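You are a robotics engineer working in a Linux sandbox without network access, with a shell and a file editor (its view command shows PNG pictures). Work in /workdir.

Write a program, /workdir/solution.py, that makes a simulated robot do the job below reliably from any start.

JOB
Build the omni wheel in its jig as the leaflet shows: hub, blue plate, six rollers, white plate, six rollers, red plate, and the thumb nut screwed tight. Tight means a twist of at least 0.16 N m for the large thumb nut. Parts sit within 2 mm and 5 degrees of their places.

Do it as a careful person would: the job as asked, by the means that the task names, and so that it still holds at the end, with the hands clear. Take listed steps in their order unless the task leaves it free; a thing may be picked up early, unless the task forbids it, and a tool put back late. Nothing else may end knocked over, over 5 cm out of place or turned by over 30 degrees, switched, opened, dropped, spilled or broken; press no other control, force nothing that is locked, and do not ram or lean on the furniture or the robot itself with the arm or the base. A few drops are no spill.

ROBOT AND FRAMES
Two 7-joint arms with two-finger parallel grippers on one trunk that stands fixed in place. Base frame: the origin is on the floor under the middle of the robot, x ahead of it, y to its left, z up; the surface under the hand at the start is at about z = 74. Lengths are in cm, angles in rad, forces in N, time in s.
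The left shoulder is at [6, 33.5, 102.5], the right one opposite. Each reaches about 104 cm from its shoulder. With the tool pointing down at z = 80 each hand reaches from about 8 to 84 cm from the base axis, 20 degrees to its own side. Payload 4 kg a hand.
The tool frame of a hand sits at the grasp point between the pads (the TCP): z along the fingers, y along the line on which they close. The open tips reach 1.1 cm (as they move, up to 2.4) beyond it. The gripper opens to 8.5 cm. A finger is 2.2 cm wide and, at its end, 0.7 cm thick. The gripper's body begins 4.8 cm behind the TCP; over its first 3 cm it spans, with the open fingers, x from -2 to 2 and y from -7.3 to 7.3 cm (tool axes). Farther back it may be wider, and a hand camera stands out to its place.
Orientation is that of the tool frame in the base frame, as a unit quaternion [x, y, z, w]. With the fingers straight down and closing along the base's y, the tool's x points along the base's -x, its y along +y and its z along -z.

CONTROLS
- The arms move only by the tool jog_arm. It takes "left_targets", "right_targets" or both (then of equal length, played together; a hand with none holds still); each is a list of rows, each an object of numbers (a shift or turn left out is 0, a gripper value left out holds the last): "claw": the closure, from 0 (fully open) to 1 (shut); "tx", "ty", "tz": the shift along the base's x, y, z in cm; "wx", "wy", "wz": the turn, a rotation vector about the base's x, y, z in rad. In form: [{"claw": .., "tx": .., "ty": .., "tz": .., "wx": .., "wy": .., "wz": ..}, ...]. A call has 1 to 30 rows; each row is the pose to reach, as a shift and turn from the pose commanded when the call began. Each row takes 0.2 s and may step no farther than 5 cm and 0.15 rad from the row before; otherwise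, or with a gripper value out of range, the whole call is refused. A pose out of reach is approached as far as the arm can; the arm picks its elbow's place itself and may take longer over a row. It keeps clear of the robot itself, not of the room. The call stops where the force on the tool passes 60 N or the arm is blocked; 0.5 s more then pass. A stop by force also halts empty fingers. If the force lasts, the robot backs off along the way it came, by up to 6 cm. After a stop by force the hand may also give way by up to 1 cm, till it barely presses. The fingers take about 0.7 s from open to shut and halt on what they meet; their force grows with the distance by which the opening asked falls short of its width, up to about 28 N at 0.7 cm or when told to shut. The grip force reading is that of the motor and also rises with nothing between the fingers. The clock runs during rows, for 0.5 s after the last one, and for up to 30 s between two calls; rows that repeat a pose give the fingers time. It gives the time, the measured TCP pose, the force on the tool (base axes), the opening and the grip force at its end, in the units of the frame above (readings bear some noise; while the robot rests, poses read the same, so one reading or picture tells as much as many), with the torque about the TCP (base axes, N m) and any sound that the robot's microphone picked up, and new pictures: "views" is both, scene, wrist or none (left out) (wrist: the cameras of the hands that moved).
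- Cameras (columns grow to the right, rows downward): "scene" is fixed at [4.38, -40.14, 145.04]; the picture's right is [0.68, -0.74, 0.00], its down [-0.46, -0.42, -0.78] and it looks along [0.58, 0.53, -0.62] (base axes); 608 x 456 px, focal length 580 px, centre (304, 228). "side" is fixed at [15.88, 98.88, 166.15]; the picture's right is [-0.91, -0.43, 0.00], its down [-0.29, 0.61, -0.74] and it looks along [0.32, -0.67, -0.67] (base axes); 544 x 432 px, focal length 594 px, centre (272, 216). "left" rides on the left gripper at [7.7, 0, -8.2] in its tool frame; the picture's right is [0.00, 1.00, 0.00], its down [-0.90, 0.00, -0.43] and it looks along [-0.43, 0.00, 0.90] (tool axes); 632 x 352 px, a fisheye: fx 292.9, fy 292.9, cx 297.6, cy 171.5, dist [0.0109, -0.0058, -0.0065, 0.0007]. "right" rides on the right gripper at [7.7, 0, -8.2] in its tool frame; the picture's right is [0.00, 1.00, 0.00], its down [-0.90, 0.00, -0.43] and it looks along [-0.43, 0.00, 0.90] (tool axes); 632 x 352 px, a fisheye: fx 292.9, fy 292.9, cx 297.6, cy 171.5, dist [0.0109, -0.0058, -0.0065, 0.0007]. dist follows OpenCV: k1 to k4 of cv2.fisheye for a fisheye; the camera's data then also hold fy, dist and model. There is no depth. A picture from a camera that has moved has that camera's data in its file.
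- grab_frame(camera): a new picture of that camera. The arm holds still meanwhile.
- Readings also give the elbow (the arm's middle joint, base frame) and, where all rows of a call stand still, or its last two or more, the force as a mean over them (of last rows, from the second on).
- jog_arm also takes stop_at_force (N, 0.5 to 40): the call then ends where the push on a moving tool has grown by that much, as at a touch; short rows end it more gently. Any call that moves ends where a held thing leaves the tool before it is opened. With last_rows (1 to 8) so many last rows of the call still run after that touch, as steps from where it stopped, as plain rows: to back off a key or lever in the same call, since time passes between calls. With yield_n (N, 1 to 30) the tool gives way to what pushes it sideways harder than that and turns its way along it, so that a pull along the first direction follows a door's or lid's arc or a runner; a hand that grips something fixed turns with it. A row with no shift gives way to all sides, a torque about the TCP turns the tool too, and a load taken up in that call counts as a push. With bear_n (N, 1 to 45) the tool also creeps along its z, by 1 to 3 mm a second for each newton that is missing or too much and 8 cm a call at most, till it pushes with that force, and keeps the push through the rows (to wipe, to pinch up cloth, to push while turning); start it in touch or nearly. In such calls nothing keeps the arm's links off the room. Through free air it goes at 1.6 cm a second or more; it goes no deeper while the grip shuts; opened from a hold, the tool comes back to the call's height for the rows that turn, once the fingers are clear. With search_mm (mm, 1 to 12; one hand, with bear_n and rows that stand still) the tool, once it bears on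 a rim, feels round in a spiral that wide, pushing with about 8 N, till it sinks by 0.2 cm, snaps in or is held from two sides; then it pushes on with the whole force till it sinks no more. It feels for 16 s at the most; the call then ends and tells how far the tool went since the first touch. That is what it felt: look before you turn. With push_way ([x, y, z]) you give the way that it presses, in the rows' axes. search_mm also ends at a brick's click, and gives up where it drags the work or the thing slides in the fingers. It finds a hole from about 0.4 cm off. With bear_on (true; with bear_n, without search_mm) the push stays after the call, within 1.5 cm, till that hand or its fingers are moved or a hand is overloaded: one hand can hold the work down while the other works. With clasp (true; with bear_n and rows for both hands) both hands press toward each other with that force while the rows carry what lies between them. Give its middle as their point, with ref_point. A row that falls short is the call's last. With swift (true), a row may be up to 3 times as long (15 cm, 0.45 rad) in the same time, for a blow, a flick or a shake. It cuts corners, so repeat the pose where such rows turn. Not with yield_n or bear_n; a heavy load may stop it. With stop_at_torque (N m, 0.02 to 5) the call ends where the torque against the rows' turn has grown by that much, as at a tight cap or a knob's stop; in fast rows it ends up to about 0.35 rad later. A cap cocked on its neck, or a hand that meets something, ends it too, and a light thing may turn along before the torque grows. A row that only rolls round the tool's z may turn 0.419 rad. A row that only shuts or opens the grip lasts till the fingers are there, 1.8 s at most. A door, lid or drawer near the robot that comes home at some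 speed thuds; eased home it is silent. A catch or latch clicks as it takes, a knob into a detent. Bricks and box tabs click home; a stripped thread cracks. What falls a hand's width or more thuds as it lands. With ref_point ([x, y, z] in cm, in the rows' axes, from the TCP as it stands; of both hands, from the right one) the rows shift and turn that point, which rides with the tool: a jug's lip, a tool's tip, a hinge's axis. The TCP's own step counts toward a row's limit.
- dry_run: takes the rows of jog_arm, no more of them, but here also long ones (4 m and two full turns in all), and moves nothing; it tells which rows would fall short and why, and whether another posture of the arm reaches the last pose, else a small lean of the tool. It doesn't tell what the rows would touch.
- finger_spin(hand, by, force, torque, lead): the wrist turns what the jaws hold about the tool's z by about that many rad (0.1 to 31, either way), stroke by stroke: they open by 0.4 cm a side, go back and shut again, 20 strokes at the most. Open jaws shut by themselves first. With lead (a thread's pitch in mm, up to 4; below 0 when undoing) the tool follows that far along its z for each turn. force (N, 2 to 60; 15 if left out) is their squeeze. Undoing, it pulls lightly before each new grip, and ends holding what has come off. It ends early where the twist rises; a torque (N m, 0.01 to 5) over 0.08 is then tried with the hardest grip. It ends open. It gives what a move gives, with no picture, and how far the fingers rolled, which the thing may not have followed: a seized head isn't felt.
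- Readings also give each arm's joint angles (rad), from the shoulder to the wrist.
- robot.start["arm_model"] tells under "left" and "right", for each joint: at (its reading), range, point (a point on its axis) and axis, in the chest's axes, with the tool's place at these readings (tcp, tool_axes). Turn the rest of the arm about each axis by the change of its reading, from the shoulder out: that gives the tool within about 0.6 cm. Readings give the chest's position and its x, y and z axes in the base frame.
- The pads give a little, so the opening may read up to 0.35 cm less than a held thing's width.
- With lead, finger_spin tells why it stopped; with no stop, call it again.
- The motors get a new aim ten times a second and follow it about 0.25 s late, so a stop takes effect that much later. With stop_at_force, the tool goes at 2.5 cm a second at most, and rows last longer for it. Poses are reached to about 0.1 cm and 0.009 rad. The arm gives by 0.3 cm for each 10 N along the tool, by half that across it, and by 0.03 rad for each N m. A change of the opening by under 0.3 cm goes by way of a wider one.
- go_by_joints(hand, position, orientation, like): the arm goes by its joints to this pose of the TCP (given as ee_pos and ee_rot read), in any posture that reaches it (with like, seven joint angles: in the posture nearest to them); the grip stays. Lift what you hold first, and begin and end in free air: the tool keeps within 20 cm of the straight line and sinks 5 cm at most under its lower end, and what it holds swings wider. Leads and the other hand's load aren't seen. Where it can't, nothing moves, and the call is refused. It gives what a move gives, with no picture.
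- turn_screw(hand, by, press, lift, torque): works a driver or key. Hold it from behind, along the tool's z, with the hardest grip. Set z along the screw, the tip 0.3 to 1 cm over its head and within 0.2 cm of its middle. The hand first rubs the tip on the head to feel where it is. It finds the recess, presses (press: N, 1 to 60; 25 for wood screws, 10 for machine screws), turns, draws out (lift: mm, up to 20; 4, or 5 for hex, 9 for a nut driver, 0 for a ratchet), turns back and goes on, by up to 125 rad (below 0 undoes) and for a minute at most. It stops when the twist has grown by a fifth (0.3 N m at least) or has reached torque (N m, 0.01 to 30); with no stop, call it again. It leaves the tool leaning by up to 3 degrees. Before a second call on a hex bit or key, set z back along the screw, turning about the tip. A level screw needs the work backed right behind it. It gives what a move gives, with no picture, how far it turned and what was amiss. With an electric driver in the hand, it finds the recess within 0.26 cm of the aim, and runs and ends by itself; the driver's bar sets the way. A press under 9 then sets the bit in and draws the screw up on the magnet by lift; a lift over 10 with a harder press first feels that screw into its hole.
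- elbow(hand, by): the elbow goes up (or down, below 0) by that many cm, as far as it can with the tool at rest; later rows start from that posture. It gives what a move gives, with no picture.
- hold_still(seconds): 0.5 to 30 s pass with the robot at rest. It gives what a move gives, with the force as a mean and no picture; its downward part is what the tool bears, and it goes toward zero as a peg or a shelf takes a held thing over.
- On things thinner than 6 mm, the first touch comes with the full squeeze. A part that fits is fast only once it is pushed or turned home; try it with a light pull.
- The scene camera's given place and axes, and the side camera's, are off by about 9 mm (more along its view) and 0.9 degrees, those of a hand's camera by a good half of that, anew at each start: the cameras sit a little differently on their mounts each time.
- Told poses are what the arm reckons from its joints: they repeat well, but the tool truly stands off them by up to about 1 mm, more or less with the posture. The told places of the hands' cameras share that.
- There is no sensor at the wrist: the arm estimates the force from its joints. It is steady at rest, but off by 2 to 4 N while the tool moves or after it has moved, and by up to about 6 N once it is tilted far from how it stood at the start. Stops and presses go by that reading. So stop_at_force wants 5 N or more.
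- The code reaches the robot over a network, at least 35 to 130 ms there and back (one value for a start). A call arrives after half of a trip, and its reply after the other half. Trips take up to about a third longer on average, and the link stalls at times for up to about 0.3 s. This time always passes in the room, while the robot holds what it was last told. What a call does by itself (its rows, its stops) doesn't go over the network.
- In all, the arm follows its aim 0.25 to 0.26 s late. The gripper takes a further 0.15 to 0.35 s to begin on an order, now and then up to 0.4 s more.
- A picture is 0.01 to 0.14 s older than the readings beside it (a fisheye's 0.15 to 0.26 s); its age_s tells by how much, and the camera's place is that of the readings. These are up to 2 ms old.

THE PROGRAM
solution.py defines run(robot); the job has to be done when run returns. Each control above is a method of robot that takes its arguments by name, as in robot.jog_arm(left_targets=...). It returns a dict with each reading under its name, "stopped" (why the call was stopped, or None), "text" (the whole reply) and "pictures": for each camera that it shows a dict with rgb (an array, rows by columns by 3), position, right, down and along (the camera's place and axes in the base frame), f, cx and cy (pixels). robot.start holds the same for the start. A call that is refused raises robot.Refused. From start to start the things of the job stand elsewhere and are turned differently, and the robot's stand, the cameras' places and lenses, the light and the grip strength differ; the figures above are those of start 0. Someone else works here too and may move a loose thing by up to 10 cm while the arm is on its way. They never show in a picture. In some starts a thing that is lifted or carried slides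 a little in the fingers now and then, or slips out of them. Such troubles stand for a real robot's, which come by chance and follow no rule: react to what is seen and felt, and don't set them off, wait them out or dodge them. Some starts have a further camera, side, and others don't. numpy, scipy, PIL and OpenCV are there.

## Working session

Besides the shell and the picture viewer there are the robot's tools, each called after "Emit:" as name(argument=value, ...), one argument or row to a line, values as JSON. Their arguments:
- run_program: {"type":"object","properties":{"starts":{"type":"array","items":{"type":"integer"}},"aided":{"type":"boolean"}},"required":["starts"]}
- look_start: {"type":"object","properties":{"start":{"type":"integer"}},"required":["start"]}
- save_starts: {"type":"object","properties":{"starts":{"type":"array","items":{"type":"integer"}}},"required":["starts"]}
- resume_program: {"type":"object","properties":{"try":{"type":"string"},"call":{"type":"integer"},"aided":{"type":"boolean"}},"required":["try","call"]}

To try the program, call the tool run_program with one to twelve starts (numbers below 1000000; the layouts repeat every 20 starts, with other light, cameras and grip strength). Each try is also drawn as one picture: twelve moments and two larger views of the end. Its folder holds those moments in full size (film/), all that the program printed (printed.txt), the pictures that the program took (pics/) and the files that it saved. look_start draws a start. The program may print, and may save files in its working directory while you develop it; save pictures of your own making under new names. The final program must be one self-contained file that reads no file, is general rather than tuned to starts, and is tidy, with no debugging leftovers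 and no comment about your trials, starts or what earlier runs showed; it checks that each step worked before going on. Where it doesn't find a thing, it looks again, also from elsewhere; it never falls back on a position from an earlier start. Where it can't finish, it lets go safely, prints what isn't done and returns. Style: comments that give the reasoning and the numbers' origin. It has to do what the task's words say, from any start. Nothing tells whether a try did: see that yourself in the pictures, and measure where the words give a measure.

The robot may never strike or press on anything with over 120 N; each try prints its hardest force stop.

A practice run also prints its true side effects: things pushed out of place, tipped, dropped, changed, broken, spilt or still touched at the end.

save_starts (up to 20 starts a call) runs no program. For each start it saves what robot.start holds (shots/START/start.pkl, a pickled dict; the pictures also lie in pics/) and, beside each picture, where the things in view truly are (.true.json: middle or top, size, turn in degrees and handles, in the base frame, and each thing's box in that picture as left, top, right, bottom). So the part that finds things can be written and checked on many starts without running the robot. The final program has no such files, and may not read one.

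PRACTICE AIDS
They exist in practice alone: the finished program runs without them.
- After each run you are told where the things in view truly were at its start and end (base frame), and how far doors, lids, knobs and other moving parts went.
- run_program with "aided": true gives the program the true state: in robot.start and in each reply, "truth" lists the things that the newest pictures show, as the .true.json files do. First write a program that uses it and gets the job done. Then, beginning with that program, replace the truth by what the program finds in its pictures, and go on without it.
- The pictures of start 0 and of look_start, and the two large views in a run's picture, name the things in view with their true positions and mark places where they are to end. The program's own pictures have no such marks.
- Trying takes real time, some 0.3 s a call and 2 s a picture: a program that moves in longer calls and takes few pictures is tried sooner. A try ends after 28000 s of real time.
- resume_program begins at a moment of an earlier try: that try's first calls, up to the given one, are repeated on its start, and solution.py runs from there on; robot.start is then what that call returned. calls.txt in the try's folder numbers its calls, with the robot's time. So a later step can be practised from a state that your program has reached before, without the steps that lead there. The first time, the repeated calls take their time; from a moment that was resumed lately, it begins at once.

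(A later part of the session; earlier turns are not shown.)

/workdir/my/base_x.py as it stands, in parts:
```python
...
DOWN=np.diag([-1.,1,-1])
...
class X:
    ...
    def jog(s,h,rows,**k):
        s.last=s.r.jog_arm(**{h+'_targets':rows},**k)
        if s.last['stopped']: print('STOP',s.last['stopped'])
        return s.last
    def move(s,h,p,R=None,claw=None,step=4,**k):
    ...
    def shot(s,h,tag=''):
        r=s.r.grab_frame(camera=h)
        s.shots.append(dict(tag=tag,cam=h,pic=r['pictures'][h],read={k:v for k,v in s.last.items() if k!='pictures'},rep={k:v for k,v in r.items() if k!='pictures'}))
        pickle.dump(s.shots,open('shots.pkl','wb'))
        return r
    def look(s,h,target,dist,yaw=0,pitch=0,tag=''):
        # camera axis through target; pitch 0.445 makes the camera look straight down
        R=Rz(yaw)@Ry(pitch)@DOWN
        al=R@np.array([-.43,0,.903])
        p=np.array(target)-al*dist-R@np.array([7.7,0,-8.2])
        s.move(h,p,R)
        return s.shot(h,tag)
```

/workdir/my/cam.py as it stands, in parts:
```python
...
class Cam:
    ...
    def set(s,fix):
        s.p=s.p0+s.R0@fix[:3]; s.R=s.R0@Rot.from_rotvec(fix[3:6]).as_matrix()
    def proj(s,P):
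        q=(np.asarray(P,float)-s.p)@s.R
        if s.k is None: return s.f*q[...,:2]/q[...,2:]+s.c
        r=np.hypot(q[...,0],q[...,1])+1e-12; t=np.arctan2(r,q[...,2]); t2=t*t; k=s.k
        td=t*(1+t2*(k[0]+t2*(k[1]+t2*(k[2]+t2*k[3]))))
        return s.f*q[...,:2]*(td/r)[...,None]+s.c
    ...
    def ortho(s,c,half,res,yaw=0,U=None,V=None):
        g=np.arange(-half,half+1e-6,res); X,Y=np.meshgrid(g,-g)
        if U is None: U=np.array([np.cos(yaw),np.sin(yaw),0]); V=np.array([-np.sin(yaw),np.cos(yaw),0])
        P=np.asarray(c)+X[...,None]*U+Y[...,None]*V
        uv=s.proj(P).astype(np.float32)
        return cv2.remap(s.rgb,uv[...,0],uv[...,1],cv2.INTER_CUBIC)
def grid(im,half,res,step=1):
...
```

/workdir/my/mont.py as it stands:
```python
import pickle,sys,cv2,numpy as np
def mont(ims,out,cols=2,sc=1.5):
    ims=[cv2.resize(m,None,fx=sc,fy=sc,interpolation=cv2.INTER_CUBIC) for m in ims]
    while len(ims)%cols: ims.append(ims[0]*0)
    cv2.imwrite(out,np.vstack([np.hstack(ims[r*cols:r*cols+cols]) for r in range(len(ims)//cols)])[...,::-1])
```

View /workdir/my/a.png

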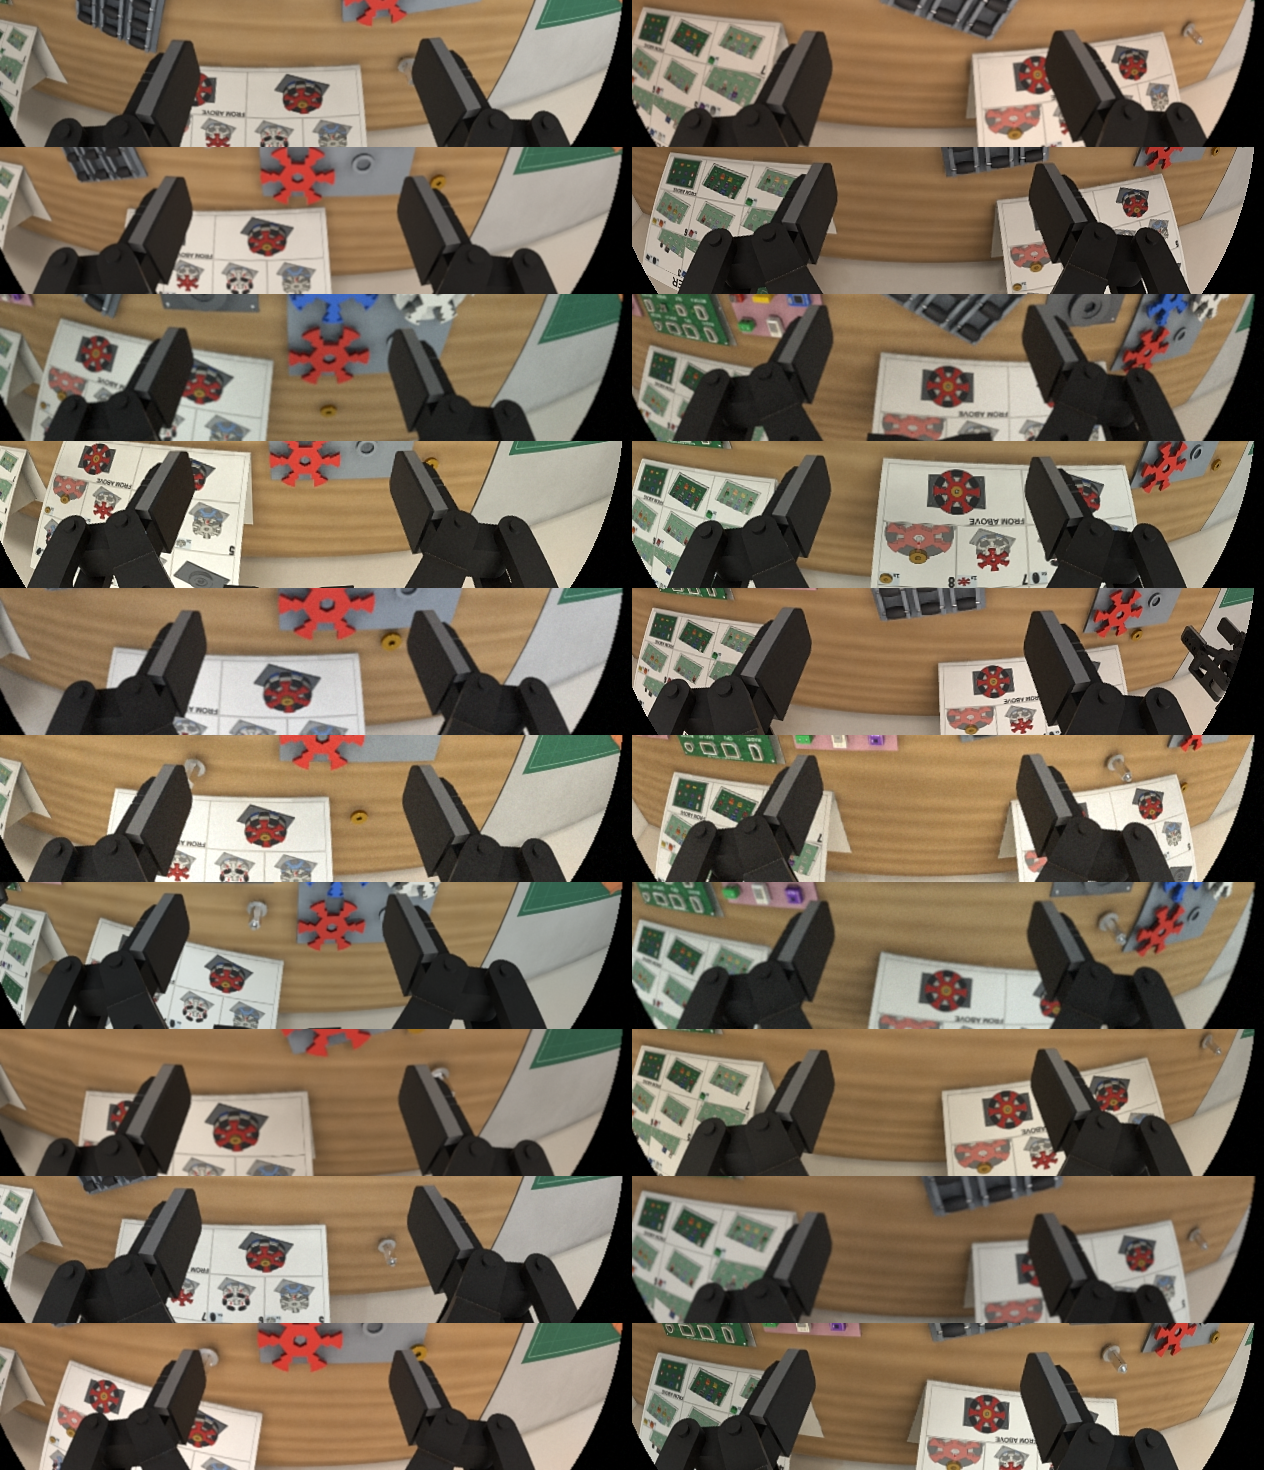

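```bash
cd /workdir; cat > my/fit.py <<'E'
from cam import *
from scipy.optimize import least_squares
def Rz(a): return Rot.from_rotvec([0,0,a]).as_matrix()
def seg(a,b,n,trim=.12):
    a=np.array(a,float);b=np.array(b,float); L=np.linalg.norm(b-a); t=np.linspace(trim/L,1-trim/L,n)[:,None] if n>1 else np.array([[.5]])
    return np.hstack([a+(b-a)*t,np.tile((b-a)/L,(n,1))])
def arc(r,a0,a1,z,n):
    a=np.linspace(a0,a1,n); s=np.sign(a1-a0)
    return np.c_[r*np.cos(a),r*np.sin(a),a*0+z,-s*np.sin(a),s*np.cos(a),a*0]
def six(E,off=0):
    return np.vstack([np.c_[E[:,:3]@Rz(k*np.pi/3+off).T,E[:,3:6]@Rz(k*np.pi/3+off).T] for k in range(6)])
def place(E,p):
    R=Rz(p[3]) if len(p)==4 else Rot.from_rotvec([p[4],p[5],0]).as_matrix()@Rz(p[3])
    return np.c_[E[:,:3]@R.T+p[:3],E[:,3:6]@R.T]
def star(g,slots,hexoff):
    R,r1,w1,r2,w2,s0,s1,se,hx=g
    xe=np.sqrt(R*R-w2*w2); a=np.arcsin(w2/R)
    # counter-clockwise, material on the left
    E=[seg([r2,-w2,0],[r2,-w1,0],2),seg([r2,-w1,0],[r1,-w1,0],5),seg([r1,-w1,0],[r1,w1,0],9),seg([r1,w1,0],[r2,w1,0],5),seg([r2,w1,0],[r2,w2,0],2),arc(R,a+.04,np.pi/3-a-.04,0,10)]
    if slots:
        E+=[seg([s0,-w2,0],[r2,-w2,0],4),seg([r2,w2,0],[s0,w2,0],4),seg([s0,w2,0],[s0,se,0],2),seg([s0,se,0],[s1,se,0],2),seg([s1,se,0],[s1,w2,0],2),seg([s1,-w2,0],[s1,-se,0],2),seg([s1,-se,0],[s0,-se,0],2),seg([s0,-se,0],[s0,-w2,0],2)]
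    else: E+=[seg([xe,-w2,0],[r2,-w2,0],7),seg([r2,w2,0],[xe,w2,0],7)]
    return np.vstack([six(np.vstack(E)),six(seg([hx,hx*.577,0],[hx,-hx*.577,0],5),hexoff)])
def search(c,E,rng,ok=None,thr=4):
    if not hasattr(c,'fl'): c.fl=cv2.GaussianBlur(c.rgb.astype(np.float32),(0,0),.6)
    uv=c.proj(E[:,:3]); t=c.proj(E[:,:3]+.01*E[:,3:6])-uv; t/=np.linalg.norm(t,axis=1,keepdims=True); n=np.c_[t[:,1],-t[:,0]]
    s=np.arange(-rng-1,rng+1.01,.5)
    pr=0
    for o in (-1,0,1):
        q=(uv[:,None]+s[None,:,None]*n[:,None]+o*t[:,None]).astype(np.float32)
        pr=pr+cv2.remap(c.fl,q[...,0],q[...,1],cv2.INTER_CUBIC)/3
    g=np.linalg.norm(pr[:,2:]-pr[:,:-2],axis=2); s=s[1:-1]
    pk=np.zeros_like(g); pk[:,1:-1]=np.where((g[:,1:-1]>=g[:,2:])&(g[:,1:-1]>g[:,:-2]),g[:,1:-1],0)
    i=np.clip((pk*np.exp(-.5*(s/rng)**2)).argmax(1),1,len(s)-2); k=np.arange(len(i))
    a,b,d=g[k,i-1],g[k,i],g[k,i+1]; off=s[i]+.25*(a-d)/np.minimum(a-2*b+d,-1e-6)
    good=(pk[k,i]>thr)&(uv[:,0]>8)&(uv[:,0]<600)&(uv[:,1]>4)&(uv[:,1]<347)
    if ok is not None: good&=ok
    return good,uv+off[:,None]*n,n
def nofinger(c,E):
    uv=c.proj(E[:,:3]); return ~((uv[:,1]>232)&((uv[:,0]<207)|(uv[:,0]>405)))
def clean(c,E,h):
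    out=np.cross(E[:,3:6],[0,0,1]); facing=((c.p-E[:,:3])*out).sum(1)>0
    uv=c.proj(E[:,:3]); t=c.proj(E[:,:3]+.01*E[:,3:6])-uv; t/=np.linalg.norm(t,axis=1,keepdims=True); d=c.proj(E[:,:3]-[0,0,h])-uv
    w=abs(d[:,0]*t[:,1]-d[:,1]*t[:,0])
    return ~facing|(w>5)|(w<.4)
def draw(c,Es,sc=3,box=None):
    im=cv2.resize(c.rgb,None,fx=sc,fy=sc,interpolation=cv2.INTER_CUBIC)
    for u in c.proj(Es[:,:3]): cv2.circle(im,tuple(np.round(((u+.5)*sc-.5)*16).astype(int)),16,(0,255,0),-1,cv2.LINE_AA,4)
    return im
E
cat > my/g1.py <<'E'
from fit import *
S=pickle.load(open('runs/002_start0/shots.pkl','rb'))
idx=list(range(9,24)); C=[Cam(S[i]['pic']) for i in idx]
y=np.radians(7)
g0=[6.05,2.8,1.16,4.0,1.7,4.96,5.44,2.3,.985]
x=np.r_[0,0,1.0,0,0,0, 0,0,0, 44.9,26.3,77,y+np.pi/6, 43.2,39.8,78.4,y, 57.8,27.8,76.9,y, g0,g0,g0, np.zeros(6*len(C))]
x[0]=-.3;x[1]=-.5
def models(x):
    return [place(star(x[21:30],1,0),x[9:13]),place(star(x[30:39],1,np.pi/6),x[13:17]),place(star(x[39:48],0,np.pi/6),x[17:21])]
def setc(x):
    for k,c in enumerate(C):
        c.set(x[:6]+x[48+6*k:54+6*k]); c.f=292.9*(1+x[6]); c.c=np.array([297.6,171.5])+x[7:9]
x0=x.copy()
for it,rng in enumerate([12,8,5,3,2,2,2]):
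    sig=np.r_[[1]*3,[.02]*3,.02,3,3,[.3,.3,.3,.1]*3,[.001 if it<3 else .1]*27,([.04]*3+[.001]*3)*len(C)]
    setc(x); M=models(x); obs=[]
    for k,c in enumerate(C):
        for j,E in enumerate(M):
            ok=nofinger(c,E)&clean(c,E,.9)
            d=E[:,:3]-c.p; ok&=(-d[:,2]/np.linalg.norm(d,axis=1))>.5
            obs.append((c,j)+search(c,E,rng,ok))
    def res(x,w=None):
        setc(x); M=models(x)
        r=np.concatenate([((c.proj(M[j][g,:3])-q[g])*n[g]).sum(1) for c,j,g,q,n in obs])
        return r if w is None else np.r_[r*w/.6,(x-x0)/sig]
    for _ in range(2):
        r=res(x); w=1/np.sqrt(1+(r/(rng/5))**2)
        r0=res(x,w); J=np.array([(res(x+1e-5*e,w)-r0)/1e-5 for e in np.eye(len(x))]).T
        x=x-np.linalg.solve(J.T@J,J.T@r0)
    print(rng,len(r),np.median(abs(res(x))),x[:9].round(4))
np.set_printoptions(suppress=True,precision=3,linewidth=150)
print(np.sqrt(np.diag(np.linalg.inv(J.T@J)))[:9])
print(x[9:21].reshape(3,4)); print(x[21:48].reshape(3,9)); print(x[48:].reshape(-1,6).std(0)*10)
setc(x); M=np.vstack(models(x)); np.save('my/x0.npy',x)
cv2.imwrite('my/a.png',np.vstack([draw(C[k],M) for k in (2,7)])[...,::-1])
E
time PYTHONPATH=my python3 my/g1.py
```

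```text
Traceback (most recent call last):
  File "/workdir/my/g1.py", line 1, in <module>
    from fit import *
  File "/workdir/my/fit.py", line 1, in <module>
    from cam import *
  File "/workdir/my/cam.py", line 1, in <module>
    import numpy as np, cv2, pickle
ModuleNotFoundError: No module named 'cv2'

real	0m0.065s
user	0m0.103s
sys	0m0.004s
```

```bash
cd /workdir; echo $PYTHONPATH; time python3 my/g1.py
```

```text
12 6438 0.30640178973952426 [-0.3562 -0.4998  1.0347  0.0045  0.0025  0.0075 -0.0029 -0.3311 -0.6014]
8 6337 0.25265597049767297 [-0.3497 -0.5146  1.0422  0.0031  0.0018  0.0068 -0.003  -0.2736 -0.3739]
5 6340 0.24266800734512756 [-0.3473 -0.5243  1.0497  0.0027  0.0026  0.0067 -0.0029  0.0022 -0.3867]
3 6336 0.12211646772193294 [-0.3446 -0.499   1.0982  0.0035  0.0021  0.006  -0.0017 -0.1728 -0.3079]
2 6338 0.11618819194335997 [-0.3414 -0.4993  1.0974  0.0033  0.0016  0.006  -0.0016 -0.3102 -0.2179]
2 6341 0.11539103506402579 [-0.3418 -0.4984  1.0967  0.0033  0.0014  0.0059 -0.0016 -0.3643 -0.202 ]
2 6338 0.11664881916510783 [-0.341  -0.498   1.0968  0.0033  0.0015  0.006  -0.0016 -0.3268 -0.1965]
[0.035 0.027 0.036 0.001 0.002 0.001 0.001 0.433 0.327]
[[44.793 26.344 77.105  0.641]
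 [43.202 39.868 78.519  0.117]
 [57.714 27.868 77.002  0.117]]
[[6.048 2.754 1.149 3.972 1.681 4.913 5.395 2.279 0.966]
 [6.062 2.761 1.149 3.984 1.68  4.925 5.4   2.28  0.96 ]
 [6.047 2.757 1.146 3.977 1.68  4.96  5.44  2.3   0.964]]
[0.397 0.444 0.461 0.014 0.011 0.014]
real	0m5.437s
user	0m6.974s
sys	0m0.128s
```

```bash
cd /workdir; cat > my/g2.py <<'E'
from fit import *
S=pickle.load(open('runs/002_start0/shots.pkl','rb'))
x=np.load('my/x0.npy')
def cam(i):
    c=Cam(S[i]['pic'],x[:6]); c.f=292.9*(1+x[6]); c.c=c.c+x[7:9]; return c
if __name__=='__main__':
    ims=[grid(cam(25).ortho([74.9,35.9,78],4.5,.012,U=np.array([0,-1,0]),V=np.array([0,0,1])),4.5,.012),
     grid(cam(24).ortho([74.9,35.9,79.3],4.5,.012),4.5,.012),
     grid(cam(7).ortho([55,5,75],4.5,.012,U=np.array([0,-1,0]),V=np.array([.6,0,.8])),4.5,.012),
     grid(cam(8).ortho([57.5,10.5,75.5],4.5,.012),4.5,.012)]
    cv2.imwrite('my/a.png',np.vstack([np.hstack(ims[:2]),np.hstack(ims[2:])])[...,::-1])
E
python3 my/g2.py
```

```text
(no output)
```

View /workdir/my/a.png

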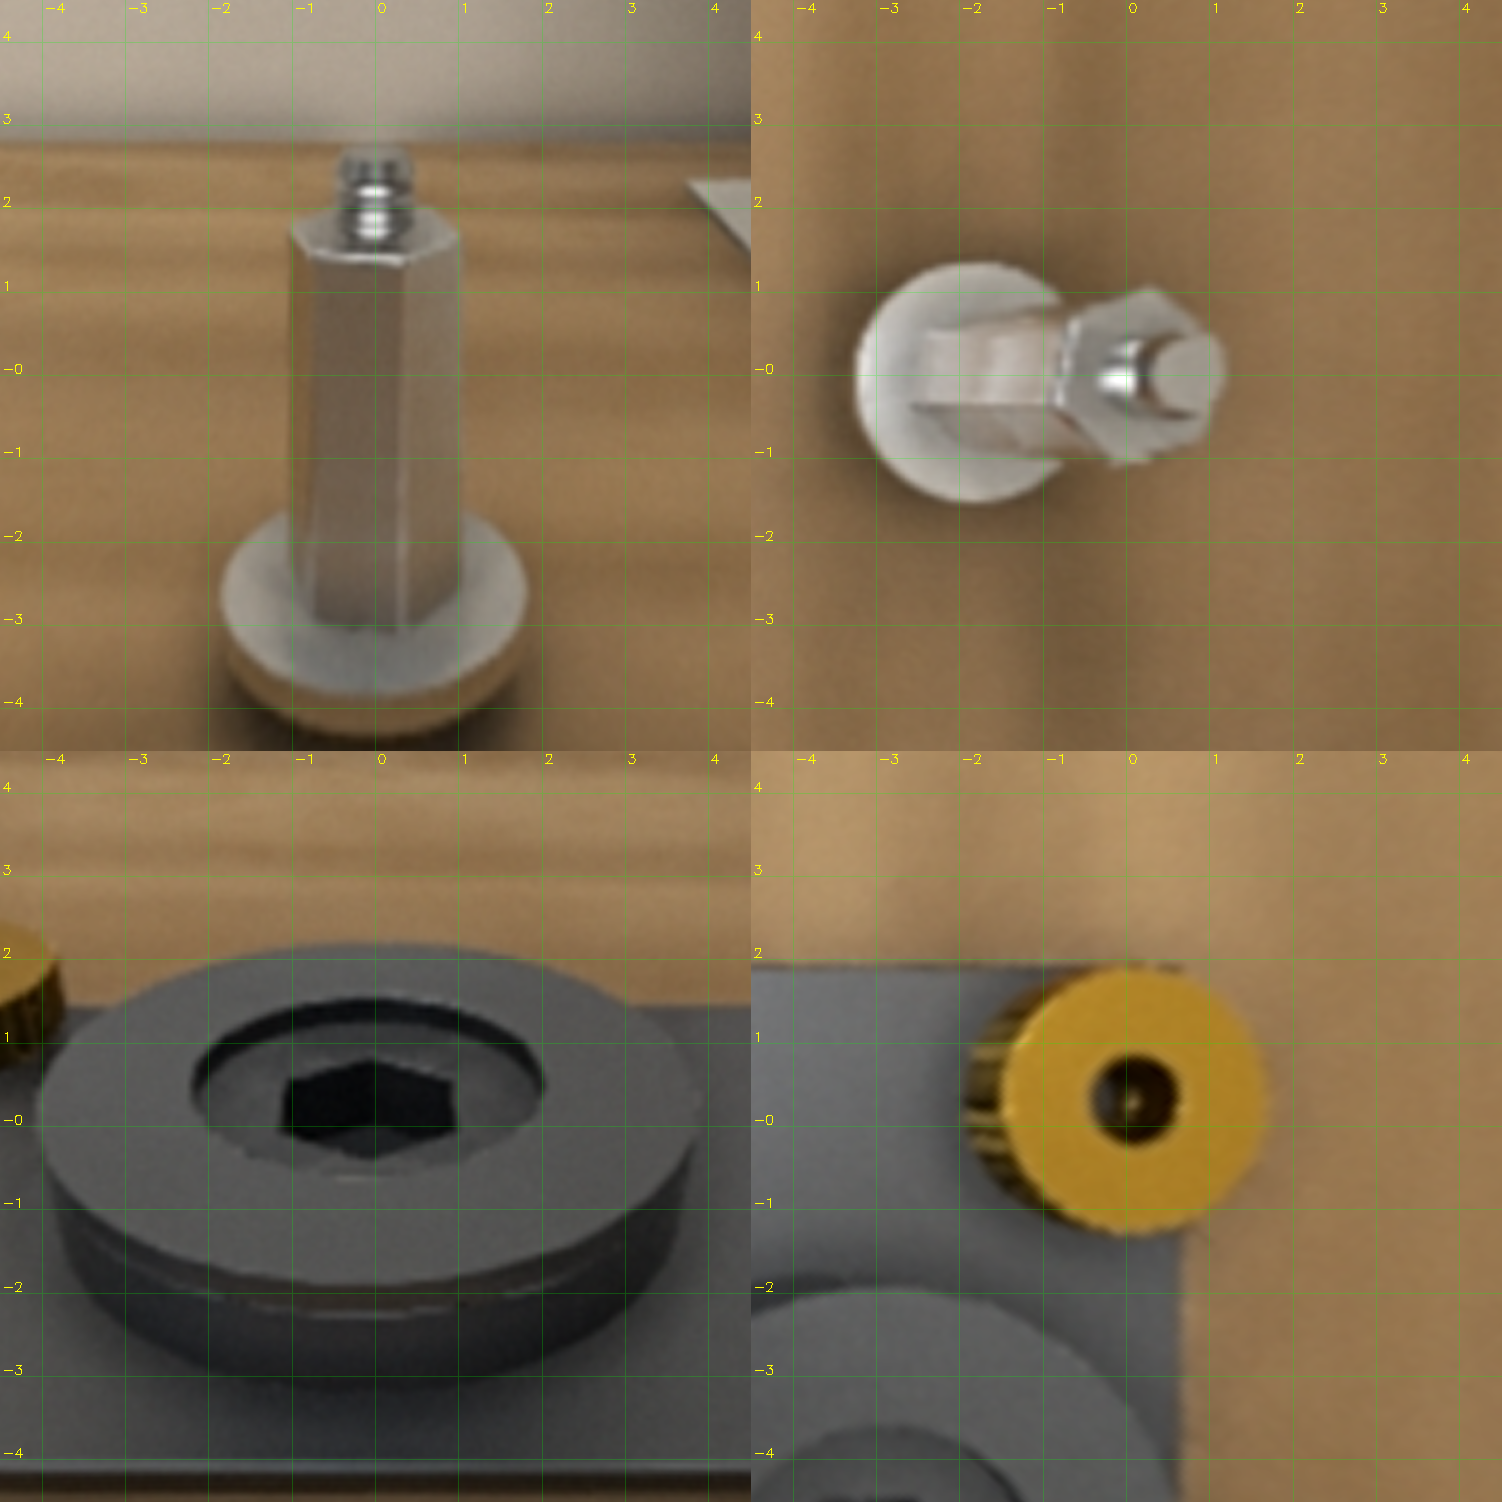

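```bash
cd /workdir; cat >> my/fit.py <<'E'
def solve(C,models,x0,sig,rngs,fixes,psig=(.04,.0012),thr=4,verbose=True):
    n0=len(x0); x0=np.r_[x0,np.zeros(6*len(C))]; sig=np.r_[sig,([psig[0]]*3+[psig[1]]*3)*len(C)]; x=x0.copy()
    def setc(x):
        for k,c in enumerate(C): c.set((fixes(x) if callable(fixes) else fixes)+x[n0+6*k:n0+6+6*k])
    for rng in rngs:
        setc(x); obs=[]
        for c in C:
            E,ok=models(x,c); obs.append((c,)+search(c,E,rng,ok,thr))
        def res(x,w=None):
            setc(x)
            r=np.concatenate([((c.proj(models(x,c)[0][g,:3])-q[g])*n[g]).sum(1) for c,g,q,n in obs])
            return r if w is None else np.r_[r*w/.5,(x-x0)/sig]
        for _ in range(2):
            r=res(x); w=1/np.sqrt(1+(r/(rng/5))**2)
            r0=res(x,w); J=np.array([(res(x+1e-5*e,w)-r0)/1e-5 for e in np.eye(len(x))]).T
            x=x-np.linalg.solve(J.T@J,J.T@r0)
    if verbose: print('n',len(r),'med',np.median(abs(res(x))))
    setc(x)
    return x[:n0],np.sqrt(np.diag(np.linalg.inv(J.T@J)))[:n0]
def crops(C,models,x,size=500,pad=12):
    out=[]
    for c in C:
        E,ok=models(x,c); E=E[ok]; uv=c.proj(E[:,:3]); m=(uv.min(0)+uv.max(0))/2; h=(uv.max(0)-uv.min(0)).max()/2+pad; s=size/2/h
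        A=np.array([[s,0,size/2-s*m[0]],[0,s,size/2-s*m[1]]]); im=cv2.warpAffine(c.rgb,A,(size,size),flags=cv2.INTER_CUBIC)
        for u in uv@A[:,:2].T+A[:,2]: cv2.circle(im,tuple(np.round(u*16).astype(int)),16,(0,255,0),-1,cv2.LINE_AA,4)
        out.append(im)
    return out
def facing(c,E): return ((c.p-E[:,:3])*np.cross(E[:,3:6],[0,0,1])).sum(1)>0
def circ(r,z,n=48): return arc(r,0,2*np.pi*(1-1/n),z,n)
def hexa(h,z,n=5): return six(seg([h,-h*.577,z],[h,h*.577,z],n))
def rect(a,b,z,n=20): return np.vstack([seg([a,-b,z],[a,b,z],n),seg([a,b,z],[-a,b,z],n),seg([-a,b,z],[-a,-b,z],n),seg([-a,-b,z],[a,-b,z],n)])
def hidden(c,E,ctr,r,z0,z1):
    P=E[:,:3]; d=c.p-P; t0=np.clip((z0-P[:,2])/d[:,2],0,1); t1=np.clip((z1-P[:,2])/d[:,2],0,1)
    t=np.clip(((ctr[:2]-P[:,:2])*d[:,:2]).sum(1)/(d[:,:2]**2).sum(1),t0,t1)
    return (np.linalg.norm(P[:,:2]+t[:,None]*d[:,:2]-ctr[:2],axis=1)<r)&(t1>.002)
np.set_printoptions(suppress=True,precision=3,linewidth=170)
E
cat > my/g3.py <<'E'
from g2 import *
fx=x[:6]
def jig(x,c):
    a,b,hb,rb,rc,hc,hx,ox,oy=x[4:13]
    P=[place(e,x[:4]) for e in (rect(a,b,0)+[ox,oy,0,0,0,0],circ(rb,hb),circ(rc,hb),hexa(hx,hb-hc),circ(rc,hb-hc),circ(rb,0))]
    ok=[~hidden(c,P[0],x,rb+.1,x[2],x[2]+hb),np.ones(48,bool),~facing(c,P[2]),~facing(c,P[3]),~facing(c,P[4]),facing(c,P[5])]
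    E=np.vstack(P); return E,np.concatenate(ok)&nofinger(c,E)
C=[cam(i) for i in (4,6,7,8,9,19)]
v,s=solve(C,jig,[54.6,5.1,74.5,np.pi/2,7.5,4.7,1.5,3.7,2,.5,.96,0,0],[.5]*3+[.05]+[.3]*9,[8,6,4,3,2,2],fx); print(v,s,sep='\n'); o=crops(C[1:4],jig,v)
def hub(x,c):
    rf,hf,hx,hh,rs,hs,hb=x[4:11]
    P=[place(e,x[:4]) for e in (circ(rf,hf),hexa(hx,hh),circ(rs,hs,20),circ(rf,hb),six(seg([hx,hx*.577,hf],[hx,hx*.577,hh],12,.3)))]
    d=c.p[:2]-x[:2]; d/=np.linalg.norm(d)
    ok=[~hidden(c,P[0],x,1.1,74,80),~hidden(c,P[1],x,.5,74,80.5),np.ones(20,bool),facing(c,P[3]),(P[4][:,:2]-x[:2])@d>-.3]
    E=np.vstack(P); return E,np.concatenate(ok)
C=[cam(i) for i in (24,25,27,22,26)]
v,s=solve(C,hub,[74.9,35.9,74.1,np.radians(-11),1.8,1.3,.9,5.6,.42,6.4,.8],[.3,.3,.01,.05]+[.2]*7,[4,3,2,2],fx); print(v,s,sep='\n'); o2=crops(C[:3],hub,v)
def nut(x,c):
    P=[place(e,np.r_[x[:3],0,x[3:5]]) for e in (circ(x[5],0),circ(x[6],0,20),circ(x[5],-x[7]))]
    E=np.vstack(P); return E,np.r_[np.ones(68,bool),facing(c,P[2])]&nofinger(c,E)
C=[cam(i) for i in (8,20,4,19,21,22)]
v,s=solve(C,nut,[57.6,10.8,75.5,0,0,1.6,.52,1],[.3,.3,.3,.1,.1]+[.2]*3,[4,3,2,2],fx); print(v,s,sep='\n'); o3=crops(C[:3],nut,v)
cv2.imwrite('my/a.png',np.vstack([np.hstack(o),np.hstack(o2),np.hstack(o3)])[...,::-1])
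E
python3 my/g3.py
```

```text
n 1038 med 0.24721884127250673
[54.44   4.986 74.482  1.568  7.499  4.491  1.393  3.577  1.967  0.02   0.926 -0.013 -0.002]
[0.023 0.022 0.035 0.001 0.015 0.009 0.008 0.007 0.005 0.007 0.006 0.005 0.006]
n 728 med 0.2309646671836634
[74.809 35.893 74.101 -0.216  1.797  1.458  0.929  5.598  0.453  6.332  1.06 ]
[0.035 0.027 0.01  0.006 0.005 0.036 0.004 0.03  0.01  0.03  0.036]
n 523 med 0.21686979986330165
[57.451 10.736 75.725 -0.02  -0.003  1.566  0.506  1.267]
[0.023 0.028 0.034 0.004 0.005 0.004 0.005 0.014]
```

View /workdir/my/a.png

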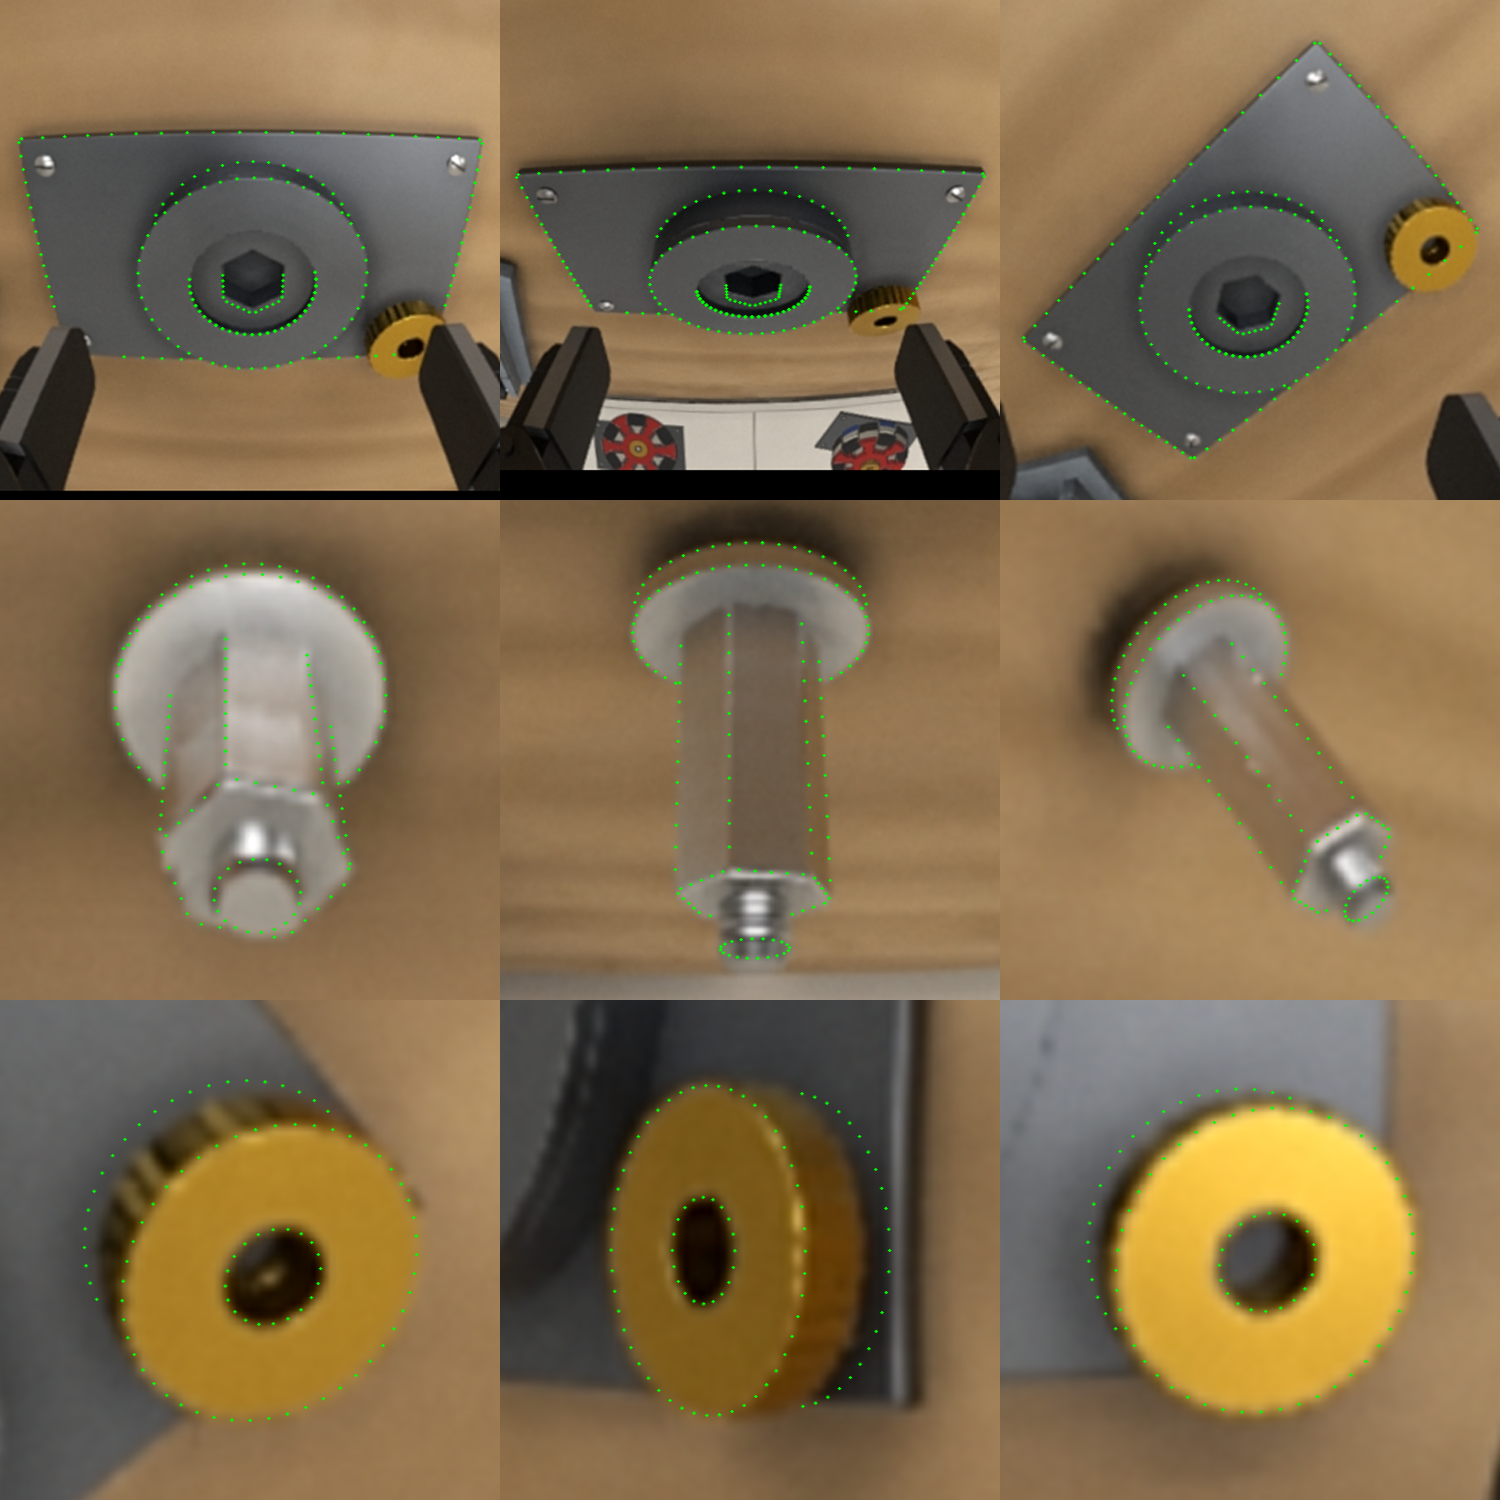

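```bash
cd /workdir; cat my/base_x.py > solution.py; cat >> solution.py <<'E'
def run(robot):
    x=X(robot); h='left'
    x.look(h,[57.8,27.8,76.9],16,0,0,'m0')
    seq=[dict(),dict(),dict(tx=.03),dict(tx=.03),dict(tx=-.03),dict(tx=-.03),dict(ty=.05),dict(ty=.05),dict(ty=-.05),dict(ty=-.05),dict(tz=-.5),dict(tz=-.5),dict(tz=-.5),dict(tz=1.5),dict(wz=.01),dict(wz=.01),dict(wz=-.01),dict(wz=-.01),dict(tx=.3),dict(tx=-.3),dict(ty=.3),dict(ty=-.3)]
    for r in seq:
        x.jog(h,[dict(r,claw=0)]*2); x.shot(h,str(r))
    x.last=robot.hold_still(seconds=2); x.shot(h,'hold')
    x.last=robot.hold_still(seconds=2); x.shot(h,'hold')
    x.move(h,[35,8,84],DOWN)
    for c in (0,.1,.2,.3,.4,.5,.6,.7,.8,.9,1):
        x.jog(h,[dict(claw=c)]); x.shot(h,f'claw{c}'); print(c,x.last['left_grip_width'],x.last['left_grip_force'],x.last['time_s'])
    print(robot.dry_run(left_targets=[dict(tx=20),dict(tx=45),dict(tx=45,wy=-.5),dict(wz=-1.5)]))
E
```

```text
(no output)
```

Emit:
run_program(
  starts=[0],
)

```text
start 0: the program ran to its end; ended at 48 s after 74 calls; force stops 0; side effects: none; picture: runs/003_start0/film.png
truly, at the start (base frame, cm): hex hub middle [74.9, 35.9, 77.2], turned -11.0 degrees; lower plate middle [44.9, 26.3, 76.5], turned -83.0 degrees; roller middle [64.3, -25.9, 76.2], turned 157.0 degrees; roller middle [60.0, -24.0, 76.2], turned 157.0 degrees; roller middle [55.8, -22.2, 76.2], turned 157.0 degrees; roller middle [51.6, -20.4, 76.2], turned 157.0 degrees; roller middle [66.6, -20.3, 76.2], turned 157.0 degrees; roller middle [62.4, -18.5, 76.2], turned 157.0 degrees; middle plate middle [43.2, 39.8, 77.2], turned -83.0 degrees; roller middle [58.2, -16.7, 76.2], turned 157.0 degrees; roller middle [54.0, -14.9, 76.2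], turned 157.0 degrees; roller middle [69.0, -14.8, 76.2], turned 157.0 degrees; roller middle [64.8, -13.0, 76.2], turned 157.0 degrees; roller middle [60.6, -11.2, 76.2], turned 157.0 degrees; roller middle [56.4, -9.4, 76.2], turned 157.0 degrees; upper plate middle [57.8, 27.8, 76.4], turned -83.0 degrees
truly, at the end (base frame, cm): hex hub middle [74.9, 35.9, 77.2], turned -11.0 degrees; lower plate middle [44.9, 26.3, 76.5], turned -83.0 degrees; roller middle [64.3, -25.9, 76.2], turned 157.0 degrees; roller middle [60.0, -24.0, 76.2], turned 157.0 degrees; roller middle [55.8, -22.2, 76.2], turned 157.0 degrees; roller middle [51.6, -20.4, 76.2], turned 157.0 degrees; roller middle [66.6, -20.3, 76.2], turned 157.0 degrees; roller middle [62.4, -18.5, 76.2], turned 157.0 degrees; middle plate middle [43.2, 39.8, 77.2], turned -83.0 degrees; roller middle [58.2, -16.7, 76.2], turned 157.0 degrees; roller middle [54.0, -14.9, 76.2], turned 157.0 degrees; roller middle [69.0, -14.8, 76.2], turned 157.0 degrees; roller middle [64.8, -13.0, 76.2], turned 157.0 degrees; roller middle [60.6, -11.2, 76.2], turned 157.0 degrees; roller middle [56.4, -9.4, 76.2], turned 157.0 degrees; upper plate middle [57.8, 27.8, 76.4], turned -83.0 degrees
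move left [58.62 27.8  83.15] err [ 0.04 -0.03  0.  ] [-0.004  0.002  0.   ] F [-0.1, -1.2, 0.6] w 8.53 t 2.2 [-0.213, 0.815, -0.543, 1.487, 0.469, 0.972, 2.683]
move left [35  8 84] err [-0.06  0.05  0.  ] [ 0.    -0.002  0.002] F [0.7, -0.2, 1.0] w 8.53 t 34.0 [0.311, 0.545, -0.553, 2.004, 0.435, 0.709, 2.005]
0 8.53 0.0 34.8
0.1 7.63 0.1 35.9
0.2 6.85 0.1 37.2
0.3 5.92 0.0 38.5
0.4 5.12 0.0 39.7
0.5 4.25 0.1 41.0
0.6 3.44 0.0 42.3
0.7 2.51 0.1 43.6
0.8 1.71 0.1 44.7
0.9 0.84 0.1 46.0
1 0.0 22.7 47.3
{'stopped': None, 'text': 'left hand would fall short: row 2, 3 (row 2: joint 4 at its end (1 is at the shoulder); short by 5.9 cm and 0.0 rad; another posture of the arm reaches the last pose)', 'left hand would fall short': 'row 2, 3 (row 2: joint 4 at its end (1 is at the shoulder); short by 5.9 cm and 0.0 rad; another posture of the arm reaches the last pose)', 'pictures': {}}
```

```bash
cd /workdir; cat > my/g4.py <<'E'
from fit import *
S=pickle.load(open('runs/003_start0/shots.pkl','rb')); st=pickle.load(open('shots/0/start.pkl','rb'))
x=np.load('my/x0.npy'); G=[6.05,2.755,1.15,3.975,1.68,4.92,5.40,2.28,.965]; M=star(G,0,np.pi/6)
def fk(m,q):
    p=np.array(m['tcp']); R=np.array(m['tool_axes']).T
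    for i in range(6,-1,-1):
        Q=Rot.from_rotvec(np.array(m['axis'][i])*(q[i]-m['at'][i])).as_matrix(); p=Q@(p-m['point'][i])+m['point'][i]; R=Q@R
    return p+[0,0,102.48],R
Rtc=Rot.from_euler('ZX',[90,-25.48],degrees=True).as_matrix(); ptc=np.array([7.7,0,-8.25])
ref=None
for s in S[:25]:
    c=Cam(s['pic'],x[:6]); c.f=292.9*(1+x[6]); c.c=c.c+x[7:9]
    E=place(M,x[17:21])
    solve([c],lambda v,c:(E,nofinger(c,E)&clean(c,E,.9)),[0.],[1.],[5,3,2],x[:6],(1,.05),verbose=False)
    R0=c.R@Rot.from_rotvec(x[3:6]).as_matrix().T; Rv=R0@Rtc.T; pv=c.p-R0@x[:3]-Rv@ptc
    Rc=c.R0@Rtc.T; pc=c.p0-Rc@ptc
    pe=np.array(s['read']['left_ee_pos']); Re=Rot.from_quat(s['read']['left_ee_rot']).as_matrix(); pj,Rj=fk(st['arm_model']['left'],s['read']['left_joint angles'])
    rv=lambda R:Rot.from_matrix(R@np.diag([-1,1,-1])).as_rotvec()*1000
    ref=np.array([58.62,27.8,83.15]); f=lambda v:' '.join(f'{a:6.2f}' for a in v); g=lambda v:' '.join(f'{a:5.1f}' for a in v)
    print(f"{s['tag']:14s} vis {f((pv-ref)*10)} {g(rv(Rv))} |cam {f((pc-ref)*10)} {g(rv(Rc))} |ee {f((pe-ref)*10)} {g(rv(Re))} |fk {f((pj-ref)*10)}")
from mont import mont
mont([S[i]['pic']['rgb'][150:,30:570] for i in (25,28,30,32,34,35)],'my/a.png',2,1.7)
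E
python3 my/g4.py
```

```text
m0             vis  -1.08   0.64  -1.49  -3.5   5.8   1.5 |cam  -0.49   0.28  -0.58  -1.3   2.3   1.2 |ee   0.40  -0.30   0.00  -4.0   2.0   0.0 |fk   0.70   0.26   0.07
{}             vis  -0.61   0.16   0.16  -1.0  -1.9   1.7 |cam  -0.57   0.08   0.23  -0.4  -0.4   1.5 |ee  -0.40  -0.40   0.00   0.0   0.0   0.0 |fk  -0.22  -0.65   0.43
{}             vis  -0.60   0.15   0.07  -1.3  -1.7   1.4 |cam  -0.58  -0.03   0.12  -0.5  -0.2   1.5 |ee  -0.40  -0.40  -0.10   0.0   0.0   0.0 |fk  -0.22  -0.65   0.43
{'tx': 0.03}   vis  -0.60   0.17   0.10  -1.5  -1.7   1.4 |cam  -0.58  -0.02   0.12  -0.4  -0.2   1.5 |ee  -0.40  -0.40  -0.10   0.0   0.0   0.0 |fk  -0.22  -0.65   0.43
{'tx': 0.03}   vis   0.20   0.90   0.13  -1.4  -2.0   2.1 |cam  -0.19   0.83   0.01  -0.9  -0.1   1.3 |ee   0.20   0.30   0.00   0.0   0.0   0.0 |fk  -0.09   0.50   0.15
{'tx': -0.03}  vis   0.12   0.85   0.13  -1.8  -2.2   1.7 |cam  -0.18   0.84   0.12  -0.8  -0.2   1.3 |ee   0.20   0.30   0.10   0.0   0.0   0.0 |fk  -0.09   0.50   0.15
{'tx': -0.03}  vis  -0.68   0.02   0.13  -0.7  -1.9   1.6 |cam  -0.88   0.25   0.12  -0.3  -0.2   1.0 |ee  -0.40  -0.40   0.30   0.0   0.0   0.0 |fk  -0.22  -0.65   0.43
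{'ty': 0.05}   vis   0.34   0.76   0.39  -2.2  -3.5   1.3 |cam   0.12   0.87   0.12  -0.4  -0.3   1.4 |ee   0.40   0.50   0.30   0.0   0.0   0.0 |fk   0.88   0.51   0.62
{'ty': 0.05}   vis  -0.65   1.67   0.07  -1.4  -1.7   1.7 |cam  -0.60   1.55   0.10  -0.6  -0.0   1.3 |ee  -0.50   1.20   0.00   0.0   0.0   0.0 |fk  -0.01   1.45   0.43
{'ty': -0.05}  vis   0.32   0.78   0.22  -2.3  -1.7   1.2 |cam   0.08   0.75  -0.02  -0.6   0.2   1.3 |ee   0.40   0.30   0.30   0.0   0.0   0.0 |fk   0.78  -0.54   0.62
{'ty': -0.05}  vis  -0.66  -0.01   0.03  -1.0  -2.3   1.5 |cam  -0.57  -0.04   0.13  -0.4  -0.4   1.2 |ee  -0.30  -0.40   0.10   0.0   0.0   0.0 |fk  -0.22  -0.65   0.43
{'tz': -0.5}   vis  -0.36  -0.04  -4.78  -0.8  -0.8   1.7 |cam  -0.84   0.13  -5.13  -0.5   0.4   0.9 |ee  -0.40  -0.40  -5.20   0.0   0.0   0.0 |fk  -0.26  -0.66  -5.02
{'tz': -0.5}   vis  -0.36   0.14 -10.07  -0.1  -2.0   2.0 |cam  -0.60   0.16 -10.20  -0.3   0.0   1.2 |ee  -0.20  -0.10 -10.20   0.0   0.0   0.0 |fk  -0.22  -0.55 -10.06
{'tz': -0.5}   vis  -0.08   0.19 -14.96  -1.8  -1.4   1.4 |cam  -0.02  -0.05 -14.92  -0.5   0.2   1.1 |ee   0.00  -0.30 -14.90   0.0   0.0   0.0 |fk   0.37  -0.04 -14.55
{'tz': 1.5}    vis  -0.68  -0.01   0.56  -1.9  -3.2   1.2 |cam  -0.67  -0.10   0.23  -0.7  -0.3   0.8 |ee  -0.70  -0.30   0.10  -2.0   0.0   0.0 |fk   0.08  -0.15   0.68
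{'wz': 0.01}   vis  -0.79  -0.05  -0.10  -0.8  -2.4  11.1 |cam  -0.81  -0.16  -0.10  -0.6   0.0  10.2 |ee  -0.70  -0.40  -0.10   0.0   0.0   8.0 |fk  -0.22  -0.65   0.43
{'wz': 0.01}   vis  -0.66  -0.02   0.14  -1.1  -2.2  19.2 |cam  -0.85  -0.11   0.26  -0.4  -0.8  18.5 |ee  -0.70  -0.30   0.10   0.0   0.0  18.0 |fk  -0.52  -1.16   0.18
{'wz': -0.01}  vis  -0.66   0.01   0.26  -1.1  -3.0  10.4 |cam  -0.58  -0.21   0.32  -0.8  -0.3   9.8 |ee  -0.70  -0.30   0.00   0.0   0.0   8.0 |fk  -0.22  -0.65   0.43
{'wz': -0.01}  vis  -0.68  -0.02   0.17  -0.8  -2.7   1.7 |cam  -0.59  -0.09   0.11  -0.8  -0.1   1.0 |ee  -0.70  -0.30  -0.10   0.0   0.0   0.0 |fk  -0.10  -0.19   0.18
{'tx': 0.3}    vis   2.55  -0.05   0.05  -2.1  -1.2   1.4 |cam   2.57  -0.10  -0.02  -1.1   0.3   1.2 |ee   2.70  -0.70   0.00   0.0   0.0   0.0 |fk   2.56  -0.44  -0.08
{'tx': -0.3}   vis  -0.44   0.26   0.30  -1.5  -2.1   2.0 |cam  -0.44   0.05   0.15  -0.6  -0.7   1.3 |ee  -0.30  -0.10   0.40   0.0   0.0   0.0 |fk  -0.38  -0.05   0.18
{'ty': 0.3}    vis  -0.26   3.04   0.24  -1.8  -2.8   1.8 |cam  -0.17   2.70   0.03  -1.0  -0.3   1.0 |ee  -0.10   2.60   0.20  -2.0   0.0   0.0 |fk  -0.14   2.08   0.30
{'ty': -0.3}   vis  -0.31  -0.14   0.31  -0.6  -3.2   1.7 |cam  -0.38  -0.16   0.12  -0.6  -0.2   1.2 |ee  -0.10  -0.40   0.40   0.0   0.0   0.0 |fk   0.09  -0.54   0.53
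hold           vis  -0.29   0.14   0.28  -2.0  -2.2   1.6 |cam  -0.39  -0.06   0.11  -0.7  -0.1   1.2 |ee  -0.10  -0.40   0.40   0.0   0.0   0.0 |fk   0.09  -0.54   0.53
hold           vis  -0.29   0.17   0.27  -2.5  -2.2   1.3 |cam  -0.39  -0.06   0.11  -0.7  -0.1   1.2 |ee  -0.10  -0.40   0.40   0.0   0.0   0.0 |fk   0.09  -0.54   0.53
```

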